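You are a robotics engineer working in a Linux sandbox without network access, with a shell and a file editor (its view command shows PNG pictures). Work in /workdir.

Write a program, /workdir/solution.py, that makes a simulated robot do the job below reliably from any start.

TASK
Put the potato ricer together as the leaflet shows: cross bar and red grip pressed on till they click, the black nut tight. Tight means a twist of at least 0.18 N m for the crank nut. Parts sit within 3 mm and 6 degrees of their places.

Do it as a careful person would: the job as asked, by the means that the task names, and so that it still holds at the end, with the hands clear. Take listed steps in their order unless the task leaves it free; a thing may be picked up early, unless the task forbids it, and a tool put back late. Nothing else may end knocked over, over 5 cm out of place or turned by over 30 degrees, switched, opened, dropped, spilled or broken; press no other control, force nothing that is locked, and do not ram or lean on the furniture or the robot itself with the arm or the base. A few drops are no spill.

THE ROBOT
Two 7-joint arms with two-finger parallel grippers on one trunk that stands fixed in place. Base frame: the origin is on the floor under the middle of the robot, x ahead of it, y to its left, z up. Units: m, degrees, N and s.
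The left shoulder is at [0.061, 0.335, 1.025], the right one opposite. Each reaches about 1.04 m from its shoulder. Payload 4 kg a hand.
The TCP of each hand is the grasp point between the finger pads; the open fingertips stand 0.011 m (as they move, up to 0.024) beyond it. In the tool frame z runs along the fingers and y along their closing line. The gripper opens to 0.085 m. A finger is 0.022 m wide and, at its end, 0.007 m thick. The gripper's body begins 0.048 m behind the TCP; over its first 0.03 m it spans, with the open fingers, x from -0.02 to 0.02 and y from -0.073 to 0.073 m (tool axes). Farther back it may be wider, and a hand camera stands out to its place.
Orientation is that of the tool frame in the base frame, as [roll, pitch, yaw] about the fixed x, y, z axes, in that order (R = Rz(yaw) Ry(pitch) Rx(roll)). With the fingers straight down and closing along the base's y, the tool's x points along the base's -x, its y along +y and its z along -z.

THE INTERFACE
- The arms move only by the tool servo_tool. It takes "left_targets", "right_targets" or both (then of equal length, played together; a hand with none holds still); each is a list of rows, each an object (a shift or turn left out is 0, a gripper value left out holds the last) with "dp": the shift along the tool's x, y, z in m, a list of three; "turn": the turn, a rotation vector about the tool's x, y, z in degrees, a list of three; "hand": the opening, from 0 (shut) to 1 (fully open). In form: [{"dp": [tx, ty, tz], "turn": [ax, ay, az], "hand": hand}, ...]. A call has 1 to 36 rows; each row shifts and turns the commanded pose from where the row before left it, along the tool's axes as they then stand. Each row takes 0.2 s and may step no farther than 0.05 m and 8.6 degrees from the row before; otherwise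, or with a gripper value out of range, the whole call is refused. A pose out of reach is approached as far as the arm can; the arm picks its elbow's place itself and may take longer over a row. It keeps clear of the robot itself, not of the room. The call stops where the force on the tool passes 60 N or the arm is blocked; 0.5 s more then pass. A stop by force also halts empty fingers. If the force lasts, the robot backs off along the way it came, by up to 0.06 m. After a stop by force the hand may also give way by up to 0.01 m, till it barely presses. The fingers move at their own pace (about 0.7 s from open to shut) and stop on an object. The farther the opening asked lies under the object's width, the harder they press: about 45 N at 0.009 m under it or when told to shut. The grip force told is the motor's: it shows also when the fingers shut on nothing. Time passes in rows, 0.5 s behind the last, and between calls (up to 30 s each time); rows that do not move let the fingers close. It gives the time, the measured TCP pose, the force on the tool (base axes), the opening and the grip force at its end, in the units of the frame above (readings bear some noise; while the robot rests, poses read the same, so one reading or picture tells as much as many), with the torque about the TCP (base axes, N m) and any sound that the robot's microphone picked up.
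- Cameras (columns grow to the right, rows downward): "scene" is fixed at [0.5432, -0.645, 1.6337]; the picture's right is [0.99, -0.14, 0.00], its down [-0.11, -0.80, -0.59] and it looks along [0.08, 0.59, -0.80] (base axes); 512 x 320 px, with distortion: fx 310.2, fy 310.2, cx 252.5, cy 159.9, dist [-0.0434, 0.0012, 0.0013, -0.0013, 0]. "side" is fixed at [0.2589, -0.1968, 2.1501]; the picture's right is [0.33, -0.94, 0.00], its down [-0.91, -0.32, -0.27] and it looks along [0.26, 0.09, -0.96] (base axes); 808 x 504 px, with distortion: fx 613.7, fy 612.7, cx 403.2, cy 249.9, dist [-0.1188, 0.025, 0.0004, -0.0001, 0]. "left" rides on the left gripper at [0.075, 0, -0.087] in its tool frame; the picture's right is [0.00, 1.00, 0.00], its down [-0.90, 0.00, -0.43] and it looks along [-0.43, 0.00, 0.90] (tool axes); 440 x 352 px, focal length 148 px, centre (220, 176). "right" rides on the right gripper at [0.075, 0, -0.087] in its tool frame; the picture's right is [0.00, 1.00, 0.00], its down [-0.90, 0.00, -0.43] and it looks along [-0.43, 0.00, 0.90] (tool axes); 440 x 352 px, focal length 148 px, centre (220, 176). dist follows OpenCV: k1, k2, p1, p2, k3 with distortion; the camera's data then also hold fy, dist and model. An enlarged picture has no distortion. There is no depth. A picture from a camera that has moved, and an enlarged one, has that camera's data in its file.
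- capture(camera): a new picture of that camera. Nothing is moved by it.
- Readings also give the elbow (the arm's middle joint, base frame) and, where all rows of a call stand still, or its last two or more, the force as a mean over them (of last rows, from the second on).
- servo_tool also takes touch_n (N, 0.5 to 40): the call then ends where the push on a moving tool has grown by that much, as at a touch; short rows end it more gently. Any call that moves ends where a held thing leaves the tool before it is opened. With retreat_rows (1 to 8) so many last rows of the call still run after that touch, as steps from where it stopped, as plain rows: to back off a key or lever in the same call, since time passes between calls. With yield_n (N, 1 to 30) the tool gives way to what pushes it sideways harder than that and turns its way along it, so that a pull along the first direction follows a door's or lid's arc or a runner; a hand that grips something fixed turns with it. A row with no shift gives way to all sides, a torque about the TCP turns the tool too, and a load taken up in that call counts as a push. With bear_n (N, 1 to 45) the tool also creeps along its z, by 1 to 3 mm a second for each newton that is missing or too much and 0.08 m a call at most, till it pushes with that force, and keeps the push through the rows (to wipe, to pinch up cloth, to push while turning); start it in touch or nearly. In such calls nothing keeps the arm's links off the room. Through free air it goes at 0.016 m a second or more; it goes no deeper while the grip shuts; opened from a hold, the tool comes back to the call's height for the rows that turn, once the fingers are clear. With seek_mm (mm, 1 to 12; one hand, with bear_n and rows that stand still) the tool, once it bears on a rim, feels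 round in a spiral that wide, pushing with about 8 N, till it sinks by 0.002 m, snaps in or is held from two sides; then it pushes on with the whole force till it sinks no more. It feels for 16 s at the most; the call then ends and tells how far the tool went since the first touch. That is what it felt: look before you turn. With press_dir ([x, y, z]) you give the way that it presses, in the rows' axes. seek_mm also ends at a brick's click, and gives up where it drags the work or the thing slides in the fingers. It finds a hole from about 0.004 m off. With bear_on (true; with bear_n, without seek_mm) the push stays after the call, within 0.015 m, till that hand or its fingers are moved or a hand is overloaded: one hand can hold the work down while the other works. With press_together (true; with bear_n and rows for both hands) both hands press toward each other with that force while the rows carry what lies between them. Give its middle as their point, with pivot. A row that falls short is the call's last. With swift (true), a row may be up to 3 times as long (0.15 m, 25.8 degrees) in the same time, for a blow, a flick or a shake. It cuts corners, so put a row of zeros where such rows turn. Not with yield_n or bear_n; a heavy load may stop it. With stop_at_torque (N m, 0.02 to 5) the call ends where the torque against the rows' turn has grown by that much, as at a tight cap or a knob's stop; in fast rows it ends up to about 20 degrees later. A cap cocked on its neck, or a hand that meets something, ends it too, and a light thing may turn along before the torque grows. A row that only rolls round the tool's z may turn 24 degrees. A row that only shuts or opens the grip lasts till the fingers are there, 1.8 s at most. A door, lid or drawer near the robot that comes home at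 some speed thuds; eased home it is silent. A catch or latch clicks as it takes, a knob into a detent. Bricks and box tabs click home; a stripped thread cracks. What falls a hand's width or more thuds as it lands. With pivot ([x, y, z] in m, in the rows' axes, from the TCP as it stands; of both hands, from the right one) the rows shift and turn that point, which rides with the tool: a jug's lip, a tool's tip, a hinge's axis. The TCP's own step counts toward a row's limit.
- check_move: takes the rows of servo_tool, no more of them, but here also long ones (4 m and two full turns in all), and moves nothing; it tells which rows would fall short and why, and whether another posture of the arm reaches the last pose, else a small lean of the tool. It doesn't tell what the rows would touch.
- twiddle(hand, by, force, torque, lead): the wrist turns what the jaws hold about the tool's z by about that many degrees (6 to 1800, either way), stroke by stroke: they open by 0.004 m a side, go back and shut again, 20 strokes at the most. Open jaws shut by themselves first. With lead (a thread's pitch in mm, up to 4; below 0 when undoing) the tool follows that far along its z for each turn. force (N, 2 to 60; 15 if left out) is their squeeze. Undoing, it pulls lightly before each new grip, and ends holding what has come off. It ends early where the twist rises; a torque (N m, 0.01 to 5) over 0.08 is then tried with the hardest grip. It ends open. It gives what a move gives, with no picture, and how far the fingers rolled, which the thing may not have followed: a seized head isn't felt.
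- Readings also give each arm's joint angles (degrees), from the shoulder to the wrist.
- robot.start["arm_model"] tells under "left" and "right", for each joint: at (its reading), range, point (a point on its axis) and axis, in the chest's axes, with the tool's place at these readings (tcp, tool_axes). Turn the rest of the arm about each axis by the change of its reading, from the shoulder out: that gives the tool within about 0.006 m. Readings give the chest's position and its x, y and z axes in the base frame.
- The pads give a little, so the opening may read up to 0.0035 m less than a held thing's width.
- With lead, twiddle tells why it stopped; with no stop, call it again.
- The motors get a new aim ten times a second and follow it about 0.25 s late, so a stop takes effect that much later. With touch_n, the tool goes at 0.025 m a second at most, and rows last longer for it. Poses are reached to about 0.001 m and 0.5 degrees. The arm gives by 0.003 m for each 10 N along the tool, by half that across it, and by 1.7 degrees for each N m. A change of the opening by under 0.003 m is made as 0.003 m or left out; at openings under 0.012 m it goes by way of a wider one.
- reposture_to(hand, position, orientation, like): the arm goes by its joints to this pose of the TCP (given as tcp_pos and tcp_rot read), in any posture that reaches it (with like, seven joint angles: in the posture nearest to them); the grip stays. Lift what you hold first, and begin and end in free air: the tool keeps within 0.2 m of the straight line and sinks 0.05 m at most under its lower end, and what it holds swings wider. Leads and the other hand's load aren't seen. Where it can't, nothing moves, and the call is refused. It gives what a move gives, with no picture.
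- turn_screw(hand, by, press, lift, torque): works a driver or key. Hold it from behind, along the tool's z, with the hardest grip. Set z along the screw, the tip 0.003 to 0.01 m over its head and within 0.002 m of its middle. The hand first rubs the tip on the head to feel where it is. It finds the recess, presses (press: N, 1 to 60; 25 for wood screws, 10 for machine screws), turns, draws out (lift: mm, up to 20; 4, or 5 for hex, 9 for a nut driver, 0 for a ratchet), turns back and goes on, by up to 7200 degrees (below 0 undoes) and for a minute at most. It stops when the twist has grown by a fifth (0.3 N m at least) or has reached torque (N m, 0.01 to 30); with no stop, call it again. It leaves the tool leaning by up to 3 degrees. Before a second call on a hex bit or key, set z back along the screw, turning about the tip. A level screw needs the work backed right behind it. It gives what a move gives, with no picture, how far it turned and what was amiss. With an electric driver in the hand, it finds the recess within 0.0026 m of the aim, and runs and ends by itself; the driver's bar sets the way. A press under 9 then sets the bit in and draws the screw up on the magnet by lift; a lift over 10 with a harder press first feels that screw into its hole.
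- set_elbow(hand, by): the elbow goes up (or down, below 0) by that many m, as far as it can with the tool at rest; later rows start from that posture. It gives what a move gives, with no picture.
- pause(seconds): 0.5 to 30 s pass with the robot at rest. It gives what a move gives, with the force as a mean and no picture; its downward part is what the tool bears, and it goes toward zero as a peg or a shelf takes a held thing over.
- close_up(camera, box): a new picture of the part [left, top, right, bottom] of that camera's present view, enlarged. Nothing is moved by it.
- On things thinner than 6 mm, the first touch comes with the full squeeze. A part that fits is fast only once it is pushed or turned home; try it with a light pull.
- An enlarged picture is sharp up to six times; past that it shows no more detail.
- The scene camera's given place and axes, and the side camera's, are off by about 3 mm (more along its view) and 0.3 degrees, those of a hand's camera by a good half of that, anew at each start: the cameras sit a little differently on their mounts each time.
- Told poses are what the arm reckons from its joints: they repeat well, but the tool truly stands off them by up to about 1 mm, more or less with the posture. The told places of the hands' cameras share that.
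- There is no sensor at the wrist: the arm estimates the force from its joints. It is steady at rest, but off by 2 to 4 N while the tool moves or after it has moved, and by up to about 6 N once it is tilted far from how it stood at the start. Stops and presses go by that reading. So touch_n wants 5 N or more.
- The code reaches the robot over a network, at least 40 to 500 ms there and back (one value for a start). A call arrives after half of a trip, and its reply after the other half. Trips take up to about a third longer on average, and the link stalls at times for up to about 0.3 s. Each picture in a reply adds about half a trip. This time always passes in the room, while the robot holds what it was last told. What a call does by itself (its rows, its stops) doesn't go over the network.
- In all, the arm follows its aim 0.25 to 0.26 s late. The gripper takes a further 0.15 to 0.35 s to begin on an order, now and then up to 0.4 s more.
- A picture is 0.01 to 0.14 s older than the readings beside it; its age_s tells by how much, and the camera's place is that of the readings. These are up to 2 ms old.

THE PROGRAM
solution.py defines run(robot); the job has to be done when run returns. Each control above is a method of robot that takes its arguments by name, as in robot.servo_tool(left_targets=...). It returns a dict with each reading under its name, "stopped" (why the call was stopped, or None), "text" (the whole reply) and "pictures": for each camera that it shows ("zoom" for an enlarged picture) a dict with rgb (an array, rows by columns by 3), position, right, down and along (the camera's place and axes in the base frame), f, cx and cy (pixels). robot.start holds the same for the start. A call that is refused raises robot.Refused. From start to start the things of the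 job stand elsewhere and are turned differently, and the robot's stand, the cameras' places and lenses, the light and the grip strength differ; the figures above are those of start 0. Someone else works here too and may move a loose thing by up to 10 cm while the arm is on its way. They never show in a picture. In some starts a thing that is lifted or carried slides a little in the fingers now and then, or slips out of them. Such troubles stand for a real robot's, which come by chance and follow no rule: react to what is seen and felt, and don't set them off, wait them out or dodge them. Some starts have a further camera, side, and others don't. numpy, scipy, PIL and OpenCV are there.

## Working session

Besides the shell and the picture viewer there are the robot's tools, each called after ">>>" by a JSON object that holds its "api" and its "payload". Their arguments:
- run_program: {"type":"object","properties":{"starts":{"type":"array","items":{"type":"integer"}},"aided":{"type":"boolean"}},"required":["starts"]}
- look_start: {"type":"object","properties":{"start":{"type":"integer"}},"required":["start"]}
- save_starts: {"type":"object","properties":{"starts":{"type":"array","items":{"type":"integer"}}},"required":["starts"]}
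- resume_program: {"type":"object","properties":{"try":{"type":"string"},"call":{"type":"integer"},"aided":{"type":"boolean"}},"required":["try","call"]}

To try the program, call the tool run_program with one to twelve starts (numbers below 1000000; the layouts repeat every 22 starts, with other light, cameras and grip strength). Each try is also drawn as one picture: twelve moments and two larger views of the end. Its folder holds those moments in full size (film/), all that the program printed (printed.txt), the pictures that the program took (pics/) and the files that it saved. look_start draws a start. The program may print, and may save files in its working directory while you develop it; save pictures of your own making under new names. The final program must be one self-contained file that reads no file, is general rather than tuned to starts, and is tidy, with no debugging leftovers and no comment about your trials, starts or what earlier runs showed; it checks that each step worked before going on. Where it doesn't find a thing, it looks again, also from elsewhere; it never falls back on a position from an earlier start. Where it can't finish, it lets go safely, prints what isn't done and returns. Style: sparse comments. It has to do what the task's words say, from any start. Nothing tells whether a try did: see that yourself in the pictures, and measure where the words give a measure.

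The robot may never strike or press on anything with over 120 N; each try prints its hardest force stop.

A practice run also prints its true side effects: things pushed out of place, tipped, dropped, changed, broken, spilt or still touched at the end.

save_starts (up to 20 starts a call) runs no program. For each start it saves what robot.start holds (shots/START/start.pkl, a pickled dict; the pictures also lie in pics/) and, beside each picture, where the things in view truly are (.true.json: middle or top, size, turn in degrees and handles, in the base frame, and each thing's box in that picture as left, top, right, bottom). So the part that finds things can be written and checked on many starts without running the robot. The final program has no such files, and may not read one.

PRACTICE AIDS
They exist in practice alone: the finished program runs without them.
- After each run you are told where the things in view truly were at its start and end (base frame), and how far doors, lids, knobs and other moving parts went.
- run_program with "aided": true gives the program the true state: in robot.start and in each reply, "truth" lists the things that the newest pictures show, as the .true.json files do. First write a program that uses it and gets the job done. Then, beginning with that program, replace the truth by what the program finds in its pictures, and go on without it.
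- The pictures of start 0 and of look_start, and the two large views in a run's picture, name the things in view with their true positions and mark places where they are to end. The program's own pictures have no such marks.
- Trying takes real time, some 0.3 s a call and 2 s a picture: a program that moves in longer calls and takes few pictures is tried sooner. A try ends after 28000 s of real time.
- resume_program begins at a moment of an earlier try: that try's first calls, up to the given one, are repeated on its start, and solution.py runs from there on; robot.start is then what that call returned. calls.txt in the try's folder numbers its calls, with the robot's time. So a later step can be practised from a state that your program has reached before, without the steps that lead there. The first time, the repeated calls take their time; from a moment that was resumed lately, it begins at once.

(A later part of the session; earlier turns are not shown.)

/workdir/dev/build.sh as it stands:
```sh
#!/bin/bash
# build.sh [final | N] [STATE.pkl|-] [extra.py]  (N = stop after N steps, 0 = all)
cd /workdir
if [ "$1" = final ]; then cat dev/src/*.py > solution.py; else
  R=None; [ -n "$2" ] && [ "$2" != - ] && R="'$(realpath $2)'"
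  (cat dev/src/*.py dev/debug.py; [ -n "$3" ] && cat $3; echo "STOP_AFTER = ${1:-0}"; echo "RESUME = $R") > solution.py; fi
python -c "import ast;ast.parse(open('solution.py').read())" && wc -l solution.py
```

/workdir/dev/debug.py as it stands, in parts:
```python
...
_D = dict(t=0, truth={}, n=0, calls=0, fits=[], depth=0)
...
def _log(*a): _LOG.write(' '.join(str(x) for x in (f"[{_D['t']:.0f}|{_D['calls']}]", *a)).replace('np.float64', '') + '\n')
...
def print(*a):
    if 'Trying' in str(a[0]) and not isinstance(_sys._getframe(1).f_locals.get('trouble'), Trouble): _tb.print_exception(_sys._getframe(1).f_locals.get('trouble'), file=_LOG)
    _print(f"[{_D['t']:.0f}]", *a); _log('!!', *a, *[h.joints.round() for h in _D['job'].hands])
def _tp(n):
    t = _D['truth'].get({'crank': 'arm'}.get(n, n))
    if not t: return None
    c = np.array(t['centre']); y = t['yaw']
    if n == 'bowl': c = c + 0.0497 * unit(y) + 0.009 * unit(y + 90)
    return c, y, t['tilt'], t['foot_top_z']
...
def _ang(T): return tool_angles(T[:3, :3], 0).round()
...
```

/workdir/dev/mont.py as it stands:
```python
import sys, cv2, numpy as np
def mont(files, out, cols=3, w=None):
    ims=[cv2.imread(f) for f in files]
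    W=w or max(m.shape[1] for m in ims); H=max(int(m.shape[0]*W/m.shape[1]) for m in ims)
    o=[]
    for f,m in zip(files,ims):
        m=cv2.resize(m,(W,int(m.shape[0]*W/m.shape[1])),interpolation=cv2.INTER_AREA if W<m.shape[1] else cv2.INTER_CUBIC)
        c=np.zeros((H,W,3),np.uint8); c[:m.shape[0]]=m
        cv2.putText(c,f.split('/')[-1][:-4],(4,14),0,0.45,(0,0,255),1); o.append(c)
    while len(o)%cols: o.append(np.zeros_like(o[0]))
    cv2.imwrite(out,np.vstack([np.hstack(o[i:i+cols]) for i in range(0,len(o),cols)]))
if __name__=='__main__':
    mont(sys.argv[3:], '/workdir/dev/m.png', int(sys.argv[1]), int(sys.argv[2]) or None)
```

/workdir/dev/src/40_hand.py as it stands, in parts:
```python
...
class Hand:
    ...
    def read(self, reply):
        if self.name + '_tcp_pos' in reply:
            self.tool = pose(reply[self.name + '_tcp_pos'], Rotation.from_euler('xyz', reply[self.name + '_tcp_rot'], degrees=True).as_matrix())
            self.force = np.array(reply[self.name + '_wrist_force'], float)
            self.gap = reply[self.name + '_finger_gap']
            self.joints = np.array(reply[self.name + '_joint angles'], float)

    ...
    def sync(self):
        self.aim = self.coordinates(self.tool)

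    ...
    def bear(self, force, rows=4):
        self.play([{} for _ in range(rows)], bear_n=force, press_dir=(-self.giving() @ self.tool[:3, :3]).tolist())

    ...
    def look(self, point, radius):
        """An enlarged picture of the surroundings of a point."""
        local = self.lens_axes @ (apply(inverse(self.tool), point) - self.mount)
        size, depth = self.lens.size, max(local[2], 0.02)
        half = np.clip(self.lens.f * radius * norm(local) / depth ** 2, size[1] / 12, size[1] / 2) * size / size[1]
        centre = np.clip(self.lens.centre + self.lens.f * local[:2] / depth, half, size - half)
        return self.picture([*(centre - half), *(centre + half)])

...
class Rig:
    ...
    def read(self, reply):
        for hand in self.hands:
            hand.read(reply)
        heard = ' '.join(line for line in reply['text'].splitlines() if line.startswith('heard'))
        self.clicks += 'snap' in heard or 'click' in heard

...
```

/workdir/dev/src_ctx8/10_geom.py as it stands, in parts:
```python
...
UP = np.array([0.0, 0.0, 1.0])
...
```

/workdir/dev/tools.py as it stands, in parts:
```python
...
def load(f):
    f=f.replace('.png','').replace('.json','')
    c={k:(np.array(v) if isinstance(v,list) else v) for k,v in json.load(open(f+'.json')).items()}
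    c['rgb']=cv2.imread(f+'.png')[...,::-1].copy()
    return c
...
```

```bash
cd /workdir; python dev/an.py 060; grep -n "bowl moved\|survey" runs/060_start215/log.txt | cut -c1-150 | head -20; cat > dev/lf.py <<'E'
import sys,glob,pickle,re,json,numpy as np
for d in sorted(glob.glob(f'/workdir/runs/{sys.argv[1]}_start*')):
    out=[]
    for f in sorted(glob.glob(d+'/state_*.pkl'),key=lambda f:int(f.split('_')[-2])):
        st=pickle.load(open(f,'rb'))
        if not st['leaflet']: continue
        t=[t for t in st['start']['truth'] if 'leaflet' in t['name']]
        C,T=st['leaflet']; P=C@T[:3,:3].T+T[:3,3]
        if not t: out.append('?'); continue
        c=np.array(t[0]['centre']); y=T[:3,1]
        a=(P-c)@y; out.append(f'{a.min()*1000:.0f}/{a.max()*1000:.0f}')
    print(d.split('/')[-1],*out)
E
python dev/lf.py 060
```

```text
== 060_start212
[63|35] seek h-2.2
[533|356] crank 0.29 0.34 ends [0.29, 0.21, 0.2, 0.12] err [-0.6 -1.1  0. ] yaw 1.8 tilt 0.0/0 z [0.859, 0.887]
[535|358] crank 0.29 0.34 ends [0.29, 0.21, 0.2, 0.12] err [-0.4 -1.  -0. ] yaw 1.5 tilt 0.0/0 z [0.859, 0.887]
   nut:  2313 [0.04 0.44]   2333 [0.33] 
== 060_start213
[65|57] * heard: thud | stopped in row 7 right hand: the held thing left the tool; the commanded pose is now the measured one
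[67|58] !! Trying again: the paddle slipped out of the right hand. 
[266|243] crank 0.28 0.30 ends [0.28, 0.2, 0.15, 0.12] err [-1.9 -0.5  3. ] yaw 0.8 tilt 0.0/5 z [0.852, 0.888]
[268|245] crank 0.29 0.34 ends [0.29, 0.18, 0.14, 0.14] err [-2.5  0.4  3. ] yaw 1.6 tilt 0.0/5 z [0.852, 0.888]
[573|446] nut right 0.27 err [-1.7 -0.8  0. ] yaw -106.6 tilt 0.0/1 z [0.87, 0.889] crank 92.8 err [-0.6  1.1  1. ] yaw 0.8 tilt 0.0/1 z [0.857, 0.887
   nut:  2360 [0.2  0.27 0.37]   2400 [0.3  0.43] 
== 060_start214
[194|150] * heard: thud | stopped in row 6 right hand: the held thing left the tool; the commanded pose is now the measured one
[196|151] !! Trying again: the cross bar slipped out of the right hand. 
[242|186] * stopped in row 1 right hand: the held thing left the tool; the commanded pose is now the measured one
[244|187] !! Trying again: the cross bar slipped out of the right hand. 
[400|307] * repostured left [ -67.   25.  -89.   99. -144.  -62.  151.] [ -2.   4.   2. 100.  -2.  54.   5.] 0.00042426406871188177, 0.212092795327355
   nut:  2306 [0.41]   2406 [0.28 0.32 0.31 0.33 0.52] 
== 060_start215
[40|26] bowl moved 88.3 score 0.08 err [-2.   1.2] yaw -0.3 tilt 0.0/0 z [0.74, 0.844]
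[238|154] * stopped in row 1 left hand: the held thing left the tool; the commanded pose is now the measured one
[750|446] * repostured left [ -63.   40. -104.   99. -127.  -76.  135.] [ -9.   4.  -6. 100.  -1.  54.   4.] 0.00042426406871188177, 0.141421347262434
   nut:  2371 [0.24 0.42]   2391 [0.6] 
4:[11|10] survey 4 {'bowl': ([0.681, 0.071], -96, 0), 'disc': ([0.628, -0.142], 0, 0), 'paddle': ([0.574, -0.318], 100, 0), 'bar': ([0.659, 0.262], 13
10:[40|26]   bowl moved 88.3 score 0.08 err [-2.   1.2] yaw -0.3 tilt 0.0/0 z [0.74, 0.844]
11:[44|28]   bowl moved 0.6 score 0.56 err [-1.4  1.4] yaw -0.3 tilt 0.0/0 z [0.74, 0.844]
20:[69|48] survey 4 {'bowl': ([0.734, 0.142], -98, 0), 'paddle': ([0.574, -0.317], 100, 0), 'bar': ([0.66, 0.262], 131, 0), 'crank': ([0.519, 0.273], 
26:[99|63]   bowl moved 2.2 score 0.52 err [-1.3 -1.4] yaw -0.4 tilt 0.0/0 z [0.74, 0.844]
35:[124|81] survey 4 {'bowl': ([0.735, 0.141], -98, 0), 'bar': ([0.659, 0.262], 131, 0), 'crank': ([0.52, 0.273], 89, 0), 'grip': ([0.653, 0.407], -60
41:[152|98]   bowl moved 2.4 score 0.54 err [-2.5 -1.4] yaw -0.6 tilt 0.0/0 z [0.74, 0.844]
50:[173|113] survey 4 {'bowl': ([0.734, 0.14], -98, 0), 'bar': ([0.66, 0.262], 131, 0), 'crank': ([0.52, 0.273], 89, 0), 'grip': ([0.653, 0.407], -56,
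57:[202|129]   bowl moved 3.0 score 0.61 err [-0.4  1. ] yaw -0.3 tilt 0.0/0 z [0.74, 0.844]
72:[245|161] survey 4 {'bowl': ([0.735, 0.143], -98, 0), 'crank': ([0.519, 0.273], 89, 0), 'grip': ([0.632, 0.441], 120, 83), 'nut': ([0.503, -0.07], 
78:[267|174]   bowl moved 1.5 score 0.61 err [-0.9  1. ] yaw -0.1 tilt 0.0/0 z [0.74, 0.844]
87:[290|193] survey 4 {'bowl': ([0.734, 0.142], -98, 0), 'grip': ([0.652, 0.408], -60, 83), 'nut': ([0.503, -0.07], 4, 0)}
93:[318|210]   bowl moved 0.5 score 0.55 err [-1.4  1.2] yaw -0.2 tilt 0.0/0 z [0.74, 0.844]
102:[337|225]   bowl moved 0.4 score 0.56 err [-1.7  1.2] yaw -0.2 tilt 0.0/0 z [0.74, 0.844]
144:[621|363]   bowl moved 0.6 score 0.47 err [-1.9  0.6] yaw -0.0 tilt 0.0/0 z [0.74, 0.844]
148:[639|376]   bowl moved 1.0 score 0.56 err [-2.4 -0.1] yaw -0.2 tilt 0.0/0 z [0.74, 0.844]
153:[645|383] survey 4 {'bowl': ([0.733, 0.14], -98, 0), 'grip': ([0.652, 0.407], -60, 83)}
165:[696|415]   bowl moved 1.2 score 0.56 err [-1.2 -0. ] yaw -0.4 tilt 0.0/0 z [0.74, 0.844]
182:[750|450] survey 4 {'bowl': ([0.734, 0.14], -98, 0)}
183:[757|453]   bowl moved 1.2 score 0.53 err [-1.8  0.2] yaw -0.1 tilt 0.0/0 z [0.74, 0.844]
060_start212 ? ? ? ? ? ? ? ? ?
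060_start213 ? ? ? ? ? ? ? ? ?
060_start214 ? ? ? ? ? ?
060_start215 ? ? ? ? ? ? ? ? ?
```

```bash
cd /workdir; cat > dev/lf.py <<'E'
import sys,glob,pickle,re,json,numpy as np
for d in sorted(glob.glob(f'/workdir/runs/{sys.argv[1]}_start*')):
    out=[]
    for f in sorted(glob.glob(d+'/state_*.pkl'),key=lambda f:int(f.split('_')[-2])):
        st=pickle.load(open(f,'rb'))
        if not st['leaflet']: continue
        C,T=st['leaflet']; P=C@T[:3,:3].T+T[:3,3]
        out.append(f'{P[:,1].min()*1000:.0f}/{P[:,1].max()*1000:.0f}')
    print(d.split('/')[-1],*out)
E
python dev/lf.py 060; python - <<'E'
import json,glob
for s in (14,15,16,17):
    for f in glob.glob(f'/workdir/shots/{s}/pics/*scene*.true.json'):
        t=json.load(open(f)); t=t if isinstance(t,list) else t.get('things',t)
        print(s,[(x['name'],x['centre'],x['yaw'],x['size']) for x in t if 'leaf' in x['name']])
E
sed -n '/STEP 3/,/STEP 4/p' runs/060_start215/log.txt | cut -c1-200
```

```text
060_start212 -145/300 -145/299 -145/299 -146/299 -145/300 -145/299 -145/299 -145/299 -145/299
060_start213 -318/142 -314/142 -314/143 -315/142 -315/142 -320/137 -320/137 -320/137 -315/142
060_start214 -289/185 -289/185 -289/185 -289/185 -289/185 -289/185
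060_start215 -336/157 -337/156 -337/156 -336/156 -337/156 -337/156 -337/156 -337/156 -336/156
14 []
15 []
16 []
17 []
[169|108] STEP 3 bar
[173|113] truth {'arm': ([0.522, 0.307, 0.754], 88.0, 0), 'bar': ([0.66, 0.262, 0.752], -50.0, 0), 'nut': ([0.504, -0.069, 0.749], 108.0, 0), 'grip': ([0.644, 0.421, 0.753], 132.0, 85)}
[173|113] survey 4 {'bowl': ([0.734, 0.14], -98, 0), 'bar': ([0.66, 0.262], 131, 0), 'crank': ([0.52, 0.273], 89, 0), 'grip': ([0.653, 0.407], -56, 83), 'nut': ([0.504, -0.071], 0, 0)}
[173|114]   ident left bar [(0.58), (0.58)] 0.58 seen 0.95 err [-1.4  1.4 -0. ] yaw -179.5 tilt 0.0/0 z [0.74, 0.764]
[173|114] plan bar left cost 6.2 FINAL [0.657 0.265 0.77 ] [-50.  20.   0.] -> [0.735 0.14  0.834] [-98.  20.  -0.] slide [-0.05  0.05]
[181|117]   ident left bar [(0.62), (0.62)] 0.62 seen 0.96 err [ 0.4  1.7 -0. ] yaw -179.5 tilt 0.0/0 z [0.74, 0.764]
[181|118]   inspect bar 0.63 seen 0.57 err [ 0.4  1.5 -0. ] yaw -179.5 tilt 0.0/0 z [0.74, 0.764]
[191|124]   held bar 0.57 gain 0.02 gap 0.0221 d [-0.8 -0.2  1.8] rot 1.9 | nominal err [ 0.4  0.4 -0. ] yaw 179.5 tilt 0.0/0 z [0.74, 0.764]
[197|126]    feel False f [ 2.3 -0.9  0.2] h -93.3
[202|129]   bowl moved 3.0 score 0.61 err [-0.4  1. ] yaw -0.3 tilt 0.0/0 z [0.74, 0.844]
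[202|130]   sight paddle 0.22 seen 1.00 d [0.1 0.5] err [0.3 0.1 0.5] yaw -179.7 tilt 0.0/0 z [0.773, 0.882]
[202|131]   held bar 0.45 gain 0.02 gap 0.0221 d [-0.3 -0.1  0.8] rot 0.2 | nominal err [0.2 0.2 0. ] yaw 179.8 tilt 0.4/0 z [0.883, 0.908]
[209|135]    aligned [ 0.5  -0.84 -0.  ] 0.14deg
[212|136]    feel True f [ 1.3 -0.3  1.2] h 0.6
[212|137]   held bar 0.50 gain 0.03 gap 0.0221 d [ 0.3 -0.2 -0.4] rot -0.4 | nominal err [-0.5  1.5  0.6] yaw 179.8 tilt 0.2/0 z [0.834, 0.858]
[215|138]    bear 18 {} f [ 2.8 -0.6 14.7] h 0.3
[227|147]    aligned [ 0.21 -0.17  0.15] 0.28deg
[229|148]    feel True f [ 0.6 -0.6  0.4] [0.7383 0.1381 0.8848]
[231|149]    bear 22 {} f [ 0.9 -0.7 21.1] [0.7373 0.1376 0.8844]
[234|150]    * heard: snap
[234|150]    bear 32 {} f [ 2.2 -0.5 31.2] [0.7366 0.1378 0.8837]
[238|154]    * stopped in row 1 (left hand): the held thing left the tool; the commanded pose is now the measured one
[241|156] STEP 4 crank
```

```bash
cd /workdir; for d in runs/0[2-6]*_start*; do [ -f $d/log.txt ] && grep -H -A3 "slipped out" $d/log.txt | grep -v "^--" | python3 -c "
import sys,re,ast
L=sys.stdin.read().splitlines()
for i,l in enumerate(L):
    if 'slipped out' in l:
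        m=re.search(r'Trying again: (.*?) slipped',l)
        if not m: continue
        n=m.group(1).split()[-1]
        t=[x for x in L[i+1:i+4] if 'truth' in x]; s=[x for x in L[i+1:i+4] if 'survey' in x]
        try:
            T=ast.literal_eval(t[0].split('truth ')[1]); b=re.search(r\"'bowl': \(\[([-\d.]+), ([-\d.]+)\]\",s[0]); b=[float(b.group(1)),float(b.group(2))]
            c=T[n]; print(l.split('/')[1],n,c,'dist %.2f'%((c[0][0]-b[0])**2+(c[0][1]-b[1])**2)**.5)
        except Exception as e: print(l.split('/')[1],n,'-')
"; done; ls -d runs/0[2-6]*_start* | wc -l
```

```text
022_start16 disc ([0.602, -0.374, 0.751], 2.0, 0) dist 0.32
022_start16 disc -
022_start16 part -
026_start22 grip ([0.727, 0.185, 0.753], 50.0, 85) dist 0.25
027_start15 nut ([0.566, -0.33, 0.749], 164.0, 0) dist 0.32
027_start17 disc ([0.63, -0.144, 0.751], -123.0, 0) dist 0.22
028_start25 bar ([0.635, 0.277, 0.752], 79.0, 0) dist 0.28
028_start25 bar ([0.639, 0.162, 0.752], -12.0, 0) dist 0.17
029_start38 disc ([0.601, -0.375, 0.751], 2.0, 0) dist 0.32
029_start38 arm ([0.717, 0.384, 0.754], 67.0, 0) dist 0.45
029_start38 arm ([0.717, 0.381, 0.754], 70.0, 0) dist 0.45
029_start43 bar ([0.723, 0.316, 0.752], -86.0, 0) dist 0.45
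037_start55 nut ([0.69, -0.172, 0.749], 19.0, 0) dist 0.30
046_start64 bar ([0.622, 0.444, 0.752], 0.0, 0) dist 0.45
046_start64 something -
049_start103 something -
050_start103 arm ([0.602, -0.163, 0.754], -47.0, 0) dist 0.20
051_start202 something -
051_start202 something -
051_start202 something -
056_start205 spring ([0.66, -0.172, 0.748], 108.0, 90) dist 0.20
057_start208 bar ([0.528, 0.138, 0.752], 89.0, 0) dist 0.16
057_start210 arm ([0.562, 0.058, 0.75], 1.0, 90) dist 0.11
059_start210 something -
060_start213 paddle ([0.74, -0.178, 0.794], 1.0, 0) dist 0.18
060_start214 bar ([0.658, -0.289, 0.751], -49.0, 90) dist 0.23
060_start214 bar ([0.66, -0.305, 0.752], 178.0, 0) dist 0.25
94
```

>>> {"api": "run_program", "payload": {"starts": [216,217,218,219], "aided": true}}

```text
start 216: the program ran to its end; ended at 600 s after 437 calls; force stops 0; side effects: none; picture: runs/061_start216/film.png
truly, at the start (base frame, m): ricer bowl middle [0.71, 0.097, 0.792], turned -110.0 degrees; sieve disc middle [0.565, -0.185, 0.751], turned 89.0 degrees; pressing paddle middle [0.834, -0.19, 0.794], turned 102.0 degrees; coil spring middle [0.728, -0.189, 0.76], turned 64.0 degrees; crank arm middle [0.698, 0.37, 0.754], turned 71.0 degrees; cross bar middle [0.606, 0.389, 0.752], turned -105.0 degrees; crank nut middle [0.682, -0.337, 0.749], turned -80.0 degrees; crank grip middle [0.522, 0.186, 0.753], turned -134.0 degrees
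truly, at the end (base frame, m): ricer bowl middle [0.707, 0.099, 0.792], turned -110.0 degrees; sieve disc middle [0.698, 0.051, 0.781], turned 106.0 degrees; pressing paddle middle [0.698, 0.05, 0.827], turned 72.0 degrees; coil spring middle [0.698, 0.05, 0.822], turned -5.0 degrees; crank arm middle [0.686, 0.017, 0.872], turned -110.0 degrees; cross bar middle [0.698, 0.049, 0.845], turned 70.0 degrees; crank nut middle [0.697, 0.049, 0.88], turned 89.0 degrees; crank grip middle [0.674, -0.017, 0.883], turned 121.0 degrees
[594] The potato ricer is put together.
[600] c-p -2 n-p 17 c-b 0 n [0.697 0.049] 0.87 tilt 1 clicks 2 twist 0.36 cpu 39

start 217: the program ran to its end; ended at 872 s after 532 calls; force stops 1, the hardest at 60 N; side effects: none; picture: runs/061_start217/film.png
truly, at the start (base frame, m): ricer bowl middle [0.687, 0.068, 0.792], turned -92.0 degrees; sieve disc middle [0.551, -0.187, 0.751], turned 166.0 degrees; pressing paddle middle [0.833, -0.223, 0.794], turned 178.0 degrees; coil spring middle [0.714, -0.26, 0.76], turned -112.0 degrees; crank arm middle [0.644, 0.304, 0.754], turned -160.0 degrees; cross bar middle [0.544, 0.12, 0.752], turned 84.0 degrees; crank nut middle [0.717, -0.189, 0.749], turned -164.0 degrees; crank grip middle [0.552, 0.337, 0.753], turned -38.0 degrees
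truly, at the end (base frame, m): ricer bowl middle [0.684, 0.07, 0.792], turned -92.0 degrees; sieve disc middle [0.691, 0.02, 0.781], turned -161.0 degrees; pressing paddle middle [0.692, 0.019, 0.827], turned -94.0 degrees; coil spring middle [0.691, 0.019, 0.822], turned 35.0 degrees; crank arm middle [0.689, -0.015, 0.872], turned -94.0 degrees; cross bar middle [0.691, 0.019, 0.845], turned 88.0 degrees; crank nut middle [0.691, 0.018, 0.88], turned 165.0 degrees; crank grip middle [0.687, -0.051, 0.883], turned 28.0 degrees
[254] Trying again: the cross bar does not click.
[866] The potato ricer is put together.
[871] c-p 0 n-p -101 c-b -2 n [0.691 0.018] 0.87 tilt 1 clicks 2 twist 0.55 cpu 42

start 218: the program ran to its end; ended at 686 s after 549 calls; force stops 0; side effects: none; picture: runs/061_start218/film.png
truly, at the start (base frame, m): ricer bowl middle [0.653, 0.041, 0.792], turned -84.0 degrees; sieve disc middle [0.548, -0.207, 0.751], turned 107.0 degrees; pressing paddle middle [0.725, -0.308, 0.794], turned -161.0 degrees; coil spring middle [0.5, 0.021, 0.76], turned -180.0 degrees; crank arm middle [0.744, 0.406, 0.754], turned -177.0 degrees; cross bar middle [0.814, 0.269, 0.752], turned -92.0 degrees; crank nut middle [0.618, -0.362, 0.749], turned 151.0 degrees; crank grip middle [0.733, 0.294, 0.753], turned 179.0 degrees
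truly, at the end (base frame, m): ricer bowl middle [0.653, 0.041, 0.792], turned -84.0 degrees; sieve disc middle [0.666, -0.007, 0.781], turned 120.0 degrees; pressing paddle middle [0.666, -0.008, 0.827], turned -83.0 degrees; coil spring middle [0.667, -0.008, 0.822], turned -84.0 degrees; crank arm middle [0.67, -0.042, 0.872], turned -83.0 degrees; cross bar middle [0.667, -0.008, 0.845], turned -84.0 degrees; crank nut middle [0.666, -0.009, 0.88], turned 99.0 degrees; crank grip middle [0.675, -0.078, 0.883], turned -107.0 degrees
[567] Trying again: the red grip slipped out of the left hand.
[592] Trying again: the red grip slipped out of the left hand.
[681] The potato ricer is put together.
[686] c-p 0 n-p -178 c-b 1 n [ 0.666 -0.009] 0.87 tilt 1 clicks 2 twist 0.58 cpu 52

start 219: the program ran to its end; ended at 578 s after 445 calls; force stops 0; side effects: none; picture: runs/061_start219/film.png
truly, at the start (base frame, m): ricer bowl middle [0.641, -0.081, 0.792], turned -97.0 degrees; sieve disc middle [0.558, -0.352, 0.751], turned 165.0 degrees; pressing paddle middle [0.748, -0.352, 0.794], turned 12.0 degrees; coil spring middle [0.565, -0.482, 0.76], turned -76.0 degrees; crank arm middle [0.601, 0.14, 0.754], turned 90.0 degrees; cross bar middle [0.718, 0.319, 0.752], turned -92.0 degrees; crank nut middle [0.733, -0.48, 0.749], turned -14.0 degrees; crank grip middle [0.727, 0.115, 0.753], turned -76.0 degrees
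truly, at the end (base frame, m): ricer bowl middle [0.639, -0.082, 0.792], turned -97.0 degrees; sieve disc middle [0.641, -0.132, 0.781], turned -176.0 degrees; pressing paddle middle [0.641, -0.132, 0.827], turned 83.0 degrees; coil spring middle [0.641, -0.133, 0.822], turned 75.0 degrees; crank arm middle [0.637, -0.167, 0.872], turned -98.0 degrees; cross bar middle [0.641, -0.133, 0.845], turned 83.0 degrees; crank nut middle [0.641, -0.133, 0.88], turned -19.0 degrees; crank grip middle [0.632, -0.202, 0.883], turned 128.0 degrees
[575] The potato ricer is put together.
[578] c-p -1 n-p -102 c-b -1 n [ 0.641 -0.133] 0.87 tilt 1 clicks 2 twist 0.58 cpu 38
```

```bash
cd /workdir; python dev/an.py 061
```

```text
== 061_start216
[55|31] seek h-1.8
   nut:  2316 [0.26 0.33 0.38]   2336 [0.36] 
== 061_start217
[65|31] seek h-2.2
[209|131] sight paddle 0.19 seen 1.00 d [ 0.3 -0. ] err [-1.7  0.9  0.5] yaw -179.1 tilt 0.0/0 z [0.773, 0.882]
[240|152] * stopped in row 6 left hand: the force on the tool passed its limit at 60 N the readings are from after the
[245|154] * stopped in row 6 left hand: the arm was blocked hand on something outside; the commanded pose is now the m
[254|162] !! Trying again: the cross bar does not click. 
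[781|467] * repostured left [ -63.   38. -102.   98. -128.  -74.  136.] [ -5.   4.  -2. 100.  -2.  54.   4.] 0.0005099019513592223, 0.0999999999999937
[803|482] crank 0.28 0.31 ends [0.28, 0.19, 0.12, 0.1] err [-1.5  0.2  0. ] yaw 0.6 tilt 0.0/0 z [0.859, 0.887]
   nut:  2357 [0.28 0.37]   2377 [0.55] 
== 061_start218
[566|442] * stopped in row 5 left hand: the held thing left the tool; the commanded pose is now the measured one
[567|443] !! Trying again: the red grip slipped out of the left hand. 
[590|463] * stopped in row 8 left hand: the held thing left the tool; the commanded pose is now the measured one
[592|464] !! Trying again: the red grip slipped out of the left hand. 
   nut:  2450 [0.14 0.53]   2470 [0.58] 
== 061_start219
[0|2] cannot right [ 0.51 -0.35  1.08] [ 0. 22.  0.]
[40|27] seek h-0.9
   nut:  2370 [0.38]   2390 [0.58] 
```

```bash
cd /workdir; sed -n '/STEP 3/,/STEP 4/p' runs/061_start217/log.txt | cut -c1-220
```

```text
[180|108] STEP 3 bar
[183|113] truth {'arm': ([0.644, 0.304, 0.754], -160.0, 0), 'bar': ([0.544, 0.12, 0.752], 84.0, 0), 'nut': ([0.717, -0.189, 0.749], -164.0, 0), 'grip': ([0.552, 0.337, 0.753], -38.0, 85)}
[183|113] survey 4 {'bowl': ([0.692, 0.019], -92, 0), 'bar': ([0.543, 0.12], 84, 0), 'crank': ([0.675, 0.314], -160, 0), 'grip': ([0.537, 0.348], 140, 83), 'nut': ([0.716, -0.188], -3, 0)}
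[183|114]   ident left bar [(0.59), (0.58)] 0.59 seen 1.00 err [-1.2 -2.2  0. ] yaw 0.3 tilt 0.0/0 z [0.74, 0.764]
[183|114] plan bar left cost 2.6 FINAL [0.543 0.12  0.77 ] [-96.  20.   0.] -> [0.691 0.019 0.834] [-92.  20.  -0.] slide [0. 0.]
[192|117]   ident left bar [(0.65), (0.64)] 0.64 seen 1.00 err [-1.2  0.5  0. ] yaw 0.4 tilt 0.0/0 z [0.74, 0.764]
[192|118]   inspect bar 0.65 seen 0.58 err [-0.9  0.6  0. ] yaw 0.3 tilt 0.0/0 z [0.74, 0.764]
[205|127]   held bar 0.59 gain 0.17 gap 0.022 d [-0.7  0.7  1.8] rot 2.4 | nominal err [-0.2  0.7  0. ] yaw 0.3 tilt 0.0/0 z [0.74, 0.764]
[209|130]   bowl moved 2.3 score 0.43 err [-1.8  1.7] yaw 0.0 tilt 0.0/0 z [0.74, 0.844]
[209|131]   sight paddle 0.19 seen 1.00 d [ 0.3 -0. ] err [-1.7  0.9  0.5] yaw -179.1 tilt 0.0/0 z [0.773, 0.882]
[209|132]   held bar 0.49 gain 0.01 gap 0.022 d [-0.8  0.7  2.3] rot 1.8 | nominal err [0.5 0.6 0.6] yaw -0.0 tilt 0.4/0 z [0.882, 0.907]
[214|134]    aligned [ 0.17 -0.24  0.  ] 0.31deg
[216|135]    feel True f [0.8 0.3 0.6] h 23.0
[221|139]    aligned [-0.03 -0.14  0.3 ] 0.44deg
[224|140]    feel True f [ 0.8 -1.   3. ] h 0.4
[224|141]   held bar 0.50 gain 0.03 gap 0.022 d [-0.9  0.7  1.5] rot -0.5 | nominal err [0.1 0.7 0.4] yaw -0.1 tilt 0.6/0 z [0.834, 0.858]
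[226|142]    bear 18 {} f [ 2.  -1.6 17.3] h 0.2
[236|150]    aligned [-0.21  0.52 -0.35] 0.32deg
[238|151]    feel True f [ 1.2 -1.5 -0.3] [0.6934 0.0158 0.8839]
[240|152]    * stopped in row 6 (left hand): the force on the tool passed its limit at 60 N (the readings are from after the 
[240|152]    bear 22 {} f [1.1 0.4 1.5] [0.6921 0.0161 0.8831]
[242|153]    bear 32 {} f [ 0.4 -0.1 30.6] [0.6917 0.0163 0.8822]
[245|154]    * stopped in row 6 (left hand): the arm was blocked (hand on something outside); the commanded pose is now the m
[245|154]    bear 40 {} f [-0.1 -0.3  4.1] [0.6919 0.0164 0.8834]
[247|155]    bear 45 {} f [-1.5  0.5 40.1] [0.6898 0.0158 0.8822]
[254|162] !! Trying again: the cross bar does not click. [ 17.  59. -25.  39.  16.  76.  28.] [ -6.   4.  -2. 100.  -1.  54.   4.]
[261|169] truth {'arm': ([0.644, 0.304, 0.754], -160.0, 0), 'nut': ([0.717, -0.189, 0.749], -164.0, 0), 'grip': ([0.552, 0.337, 0.753], -38.0, 85)}
[261|169] survey 4 {'bowl': ([0.692, 0.022], -92, 0), 'crank': ([0.674, 0.314], -160, 0), 'grip': ([0.566, 0.323], -40, 83), 'nut': ([0.717, -0.188], 0, 0)}
[269|171]   bowl moved 1.0 score 0.45 err [-1.8  1.5] yaw 0.3 tilt 0.0/0 z [0.74, 0.844]
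[269|172]   sight paddle 0.30 seen 1.00 d [0.5 0.4] err [-0.7  1.4  0.5] yaw -178.2 tilt 0.0/1 z [0.772, 0.882]
[281|179]   held bar 0.50 gain 0.13 gap 0.022 d [-0.8  0.6  2.2] rot 0.4 | nominal err [0.2 1.4 1. ] yaw 0.3 tilt 0.0/0 z [0.833, 0.857]
[284|182]   bowl moved 0.5 score 0.50 err [-1.6  1.9] yaw 0.3 tilt 0.0/0 z [0.74, 0.844]
[284|183]   sight paddle 0.24 seen 1.00 d [ 0.2 -0.1] err [-0.2  1.6  0.5] yaw -179.2 tilt 0.0/0 z [0.773, 0.882]
[284|184]   held bar 0.51 gain 0.00 gap 0.022 d [-0.9  0.7  2.7] rot 1.3 | nominal err [-0.1  1.1  0.9] yaw 0.3 tilt 0.0/0 z [0.882, 0.906]
[291|188]    aligned [-0.62  0.11  0.1 ] 0.00deg
[295|189]    feel True f [ 1.8 -0.3  1. ] h 1.5
[295|190]   held bar 0.50 gain 0.00 gap 0.022 d [-1.1  0.7  2.7] rot -0.1 | nominal err [0.1 1.4 1.5] yaw 0.2 tilt 0.1/0 z [0.834, 0.858]
[297|191]    bear 18 {} f [ 3.  -0.6 15. ] h 1.2
[311|202]    aligned [-0.71  0.12 -0.75] 0.30deg
[313|203]    feel True f [ 0.5 -1.1  1.5] [0.6937 0.016  0.884 ]
[315|204]    bear 22 {} f [ 1.3 -2.3 20.8] [0.6927 0.0161 0.8836]
[317|205]    * heard: snap
[317|205]    bear 32 {} f [ 2.1 -0.9 31.5] [0.6924 0.0158 0.8825]
[323|211] STEP 4 crank
```

```bash
cd /workdir; grep -l "passed its limit\|was blocked" runs/*/log.txt; grep -h "passed its limit\|was blocked" runs/0[3-6]*/log.txt | cut -c1-150; cat > dev/x11.py <<'E'
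def tr(tag, hand, r=None):
    t = _D['truth']; b = _tp('bowl')
    _log(tag, 'f', hand.force.round(1), 'tcp', hand.tool[:3, 3], _ang(hand.tool), 'gap', hand.gap, 'bowl', b[0][:2], b[1], *[(n, t[n]['centre'], t[n]['yaw'], t[n]['tilt'], t[n]['foot_top_z']) for n in ('bar', 'paddle')], hand.joints)
def experiment(job):
    def run():
        job.rig.read(job.rig.robot.pause(seconds=0.5))
        for h in job.hands: h.sync()
        hand = job.hands[0]; tr('start', hand)
        rd = job.rig.read
        def read(reply): rd(reply); _log('   text', reply['text'][:600].replace('\n', ' | ') if reply['stopped'] else '')
        job.rig.read = read
        hand.look(hand.tool[:3, 3] - 0.02 * UP, 0.03)
        for f in (22, 32, 40, 45):
            hand.bear(f, 6); tr(f'b{f}', hand); hand.look(hand.tool[:3, 3] - 0.02 * UP, 0.03)
        job.rig.robot.close_up(camera='scene', box=[240, 60, 400, 160])
    job.run = run
E
dev/build.sh 0 runs/061_start217/state_3_108.pkl dev/x11.py
```

```text
runs/024_start18/log.txt
runs/051_start202/log.txt
runs/056_start206/log.txt
runs/057_start208/log.txt
runs/061_start217/log.txt
[197|150]    * stopped in row 1 (right hand): the arm was blocked (hand on something outside); the commanded pose is now the 
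[226|171]    * stopped in row 1 (right hand): the arm was blocked (hand on something outside); the commanded pose is now the 
[185|150]    * heard: snap | stopped in row 6 (left hand): the arm was blocked (hand on something outside); the commanded pose is now the m
[750|485]    * heard: snap | stopped in row 6 (right hand): the arm was blocked; the commanded pose is now the measured one
[240|152]    * stopped in row 6 (left hand): the force on the tool passed its limit at 60 N (the readings are from after the 
[245|154]    * stopped in row 6 (left hand): the arm was blocked (hand on something outside); the commanded pose is now the m
2163 solution.py
```

>>> {"api": "resume_program", "payload": {"try": "061_start217", "call": 151, "aided": true}}

```text
start 217: the program ran to its end; ended at 252 s after 11 calls; force stops 0; side effects: ricer bridge is still touched; picture: runs/062_start217/film.png
truly, at the start (base frame, m): ricer bowl middle [0.687, 0.068, 0.792], turned -92.0 degrees; sieve disc middle [0.551, -0.187, 0.751], turned 166.0 degrees; pressing paddle middle [0.833, -0.223, 0.794], turned 178.0 degrees; coil spring middle [0.714, -0.26, 0.76], turned -112.0 degrees; crank arm middle [0.644, 0.304, 0.754], turned -160.0 degrees; cross bar middle [0.544, 0.12, 0.752], turned 84.0 degrees; crank nut middle [0.717, -0.189, 0.749], turned -164.0 degrees; crank grip middle [0.552, 0.337, 0.753], turned -38.0 degrees
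truly, at the end (base frame, m): ricer bowl middle [0.686, 0.07, 0.792], turned -92.0 degrees; sieve disc middle [0.691, 0.019, 0.781], turned -160.0 degrees; pressing paddle middle [0.692, 0.019, 0.827], turned 152.0 degrees; coil spring middle [0.691, 0.019, 0.821], turned -79.0 degrees; crank arm middle [0.644, 0.304, 0.754], turned -160.0 degrees; cross bar middle [0.692, 0.019, 0.845], turned 87.0 degrees; crank nut middle [0.717, -0.189, 0.749], turned -164.0 degrees; crank grip middle [0.552, 0.337, 0.753], turned -38.0 degrees; potato ricer leaflet middle [0.992, 0.11, 0.873], turned -75.0 degrees
[251] c-p 48 n-p 44 c-b -68 n [ 0.717 -0.189] 0.74 tilt 0 clicks 1 twist 0 cpu 1
```

```bash
cd /workdir; cut -c1-420 runs/062_start217/log.txt; ls runs/062_start217/pics | tail -8; python dev/mont.py 3 480 $(ls runs/062_start217/pics/*.png | tail -6)
```

```text
[239|109] start f [ 1.1 -1.  -1. ] tcp [0.6923 0.0158 0.8842] [-60.  10.  -0.] gap 0.0148 bowl [0.6933 0.02  ] -92.0 ('bar', [0.69, 0.019, 0.845], 87.0, 0, [0.833, 0.857]) ('paddle', [0.691, 0.019, 0.827], 152.0, 0, [0.773, 0.882]) [ 15.5  59.7 -25.9  43.5  17.4  71.4  28.1]
[239|110]    text 
[242|111]    text 
[242|111]    bear 22 {} f [ 2.3 -0.7 20.4] [0.6919 0.0157 0.8824]
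[242|111] b22 f [ 2.3 -0.7 20.4] tcp [0.6919 0.0157 0.8824] [-60.  11.   0.] gap 0.0152 bowl [0.6933 0.02  ] -92.0 ('bar', [0.69, 0.019, 0.845], 87.0, 0, [0.833, 0.857]) ('paddle', [0.691, 0.019, 0.827], 152.0, 0, [0.773, 0.882]) [ 15.   58.7 -25.8  46.4  17.5  68.4  27.7]
[242|112]    text 
[245|113]    * heard: snap
[245|113]    text 
[245|113]    bear 32 {} f [ 4.6 -1.1 31. ] [0.6927 0.0161 0.8824]
[245|113] b32 f [ 4.6 -1.1 31. ] tcp [0.6927 0.0161 0.8824] [-60.  12.   1.] gap 0.016 bowl [0.6933 0.02  ] -92.0 ('bar', [0.692, 0.019, 0.845], 87.0, 0, [0.833, 0.857]) ('paddle', [0.691, 0.019, 0.827], 152.0, 0, [0.773, 0.882]) [ 14.7  58.1 -25.8  47.9  17.5  66.8  27.4]
[245|114]    text 
[248|115]    * stopped in row 6 (left hand): the arm was blocked; the commanded pose is now the measured one
[248|115]    text time_s: 247.8 | left_tcp_pos: [0.693, 0.0157, 0.8835] | left_tcp_rot: [-178.4, -12.3, -60.6] | left_wrist_force: [1.1, -0.6, 0.8] | left_mean force: [4.05, -1.15, 38.51] | left_ft_torque: [0.06, 0.12, 0.04] | left_finger_gap: 0.012 | left_gripper_force: 0.6 | left_joint angles: [14.6, 57.4, -25.7, 49.4, 17.6, 65.2, 27.6] | left_elbow: [0.4031, 0.2471, 1.2539] | right_tcp_pos: [0.5092, -0.3494, 1.079
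[248|115]    bear 40 {} f [ 1.1 -0.6  0.8] [0.693  0.0157 0.8835]
[248|115] b40 f [ 1.1 -0.6  0.8] tcp [0.693  0.0157 0.8835] [-61.  12.   2.] gap 0.012 bowl [0.6933 0.02  ] -92.0 ('bar', [0.692, 0.019, 0.845], 87.0, 0, [0.833, 0.857]) ('paddle', [0.692, 0.019, 0.827], 152.0, 0, [0.773, 0.882]) [ 14.6  57.4 -25.7  49.4  17.6  65.2  27.6]
[248|116]    text 
[251|117]    text 
[251|117]    bear 45 {} f [ 0.  -0.6 39.1] [0.6913 0.0158 0.8829]
[251|117] b45 f [ 0.  -0.6 39.1] tcp [0.6913 0.0158 0.8829] [-61.  14.   3.] gap 0.0128 bowl [0.6933 0.02  ] -92.0 ('bar', [0.692, 0.019, 0.845], 87.0, 0, [0.833, 0.857]) ('paddle', [0.692, 0.019, 0.827], 152.0, 0, [0.773, 0.882]) [ 13.8  55.9 -25.7  53.4  17.6  61.1  27. ]
[251|118]    text 
[251|119] !! c-p 48 n-p 44 c-b -68 n [ 0.717 -0.189] 0.74 tilt 0 clicks 1 twist 0 cpu 1 [ 14.  56. -26.  53.  18.  61.  27.] [ -6.   4.  -2. 100.  -1.  54.   4.]
186_zoom.json
186_zoom.png
188_zoom.json
188_zoom.png
190_zoom.json
190_zoom.png
191_zoom.json
191_zoom.png
```

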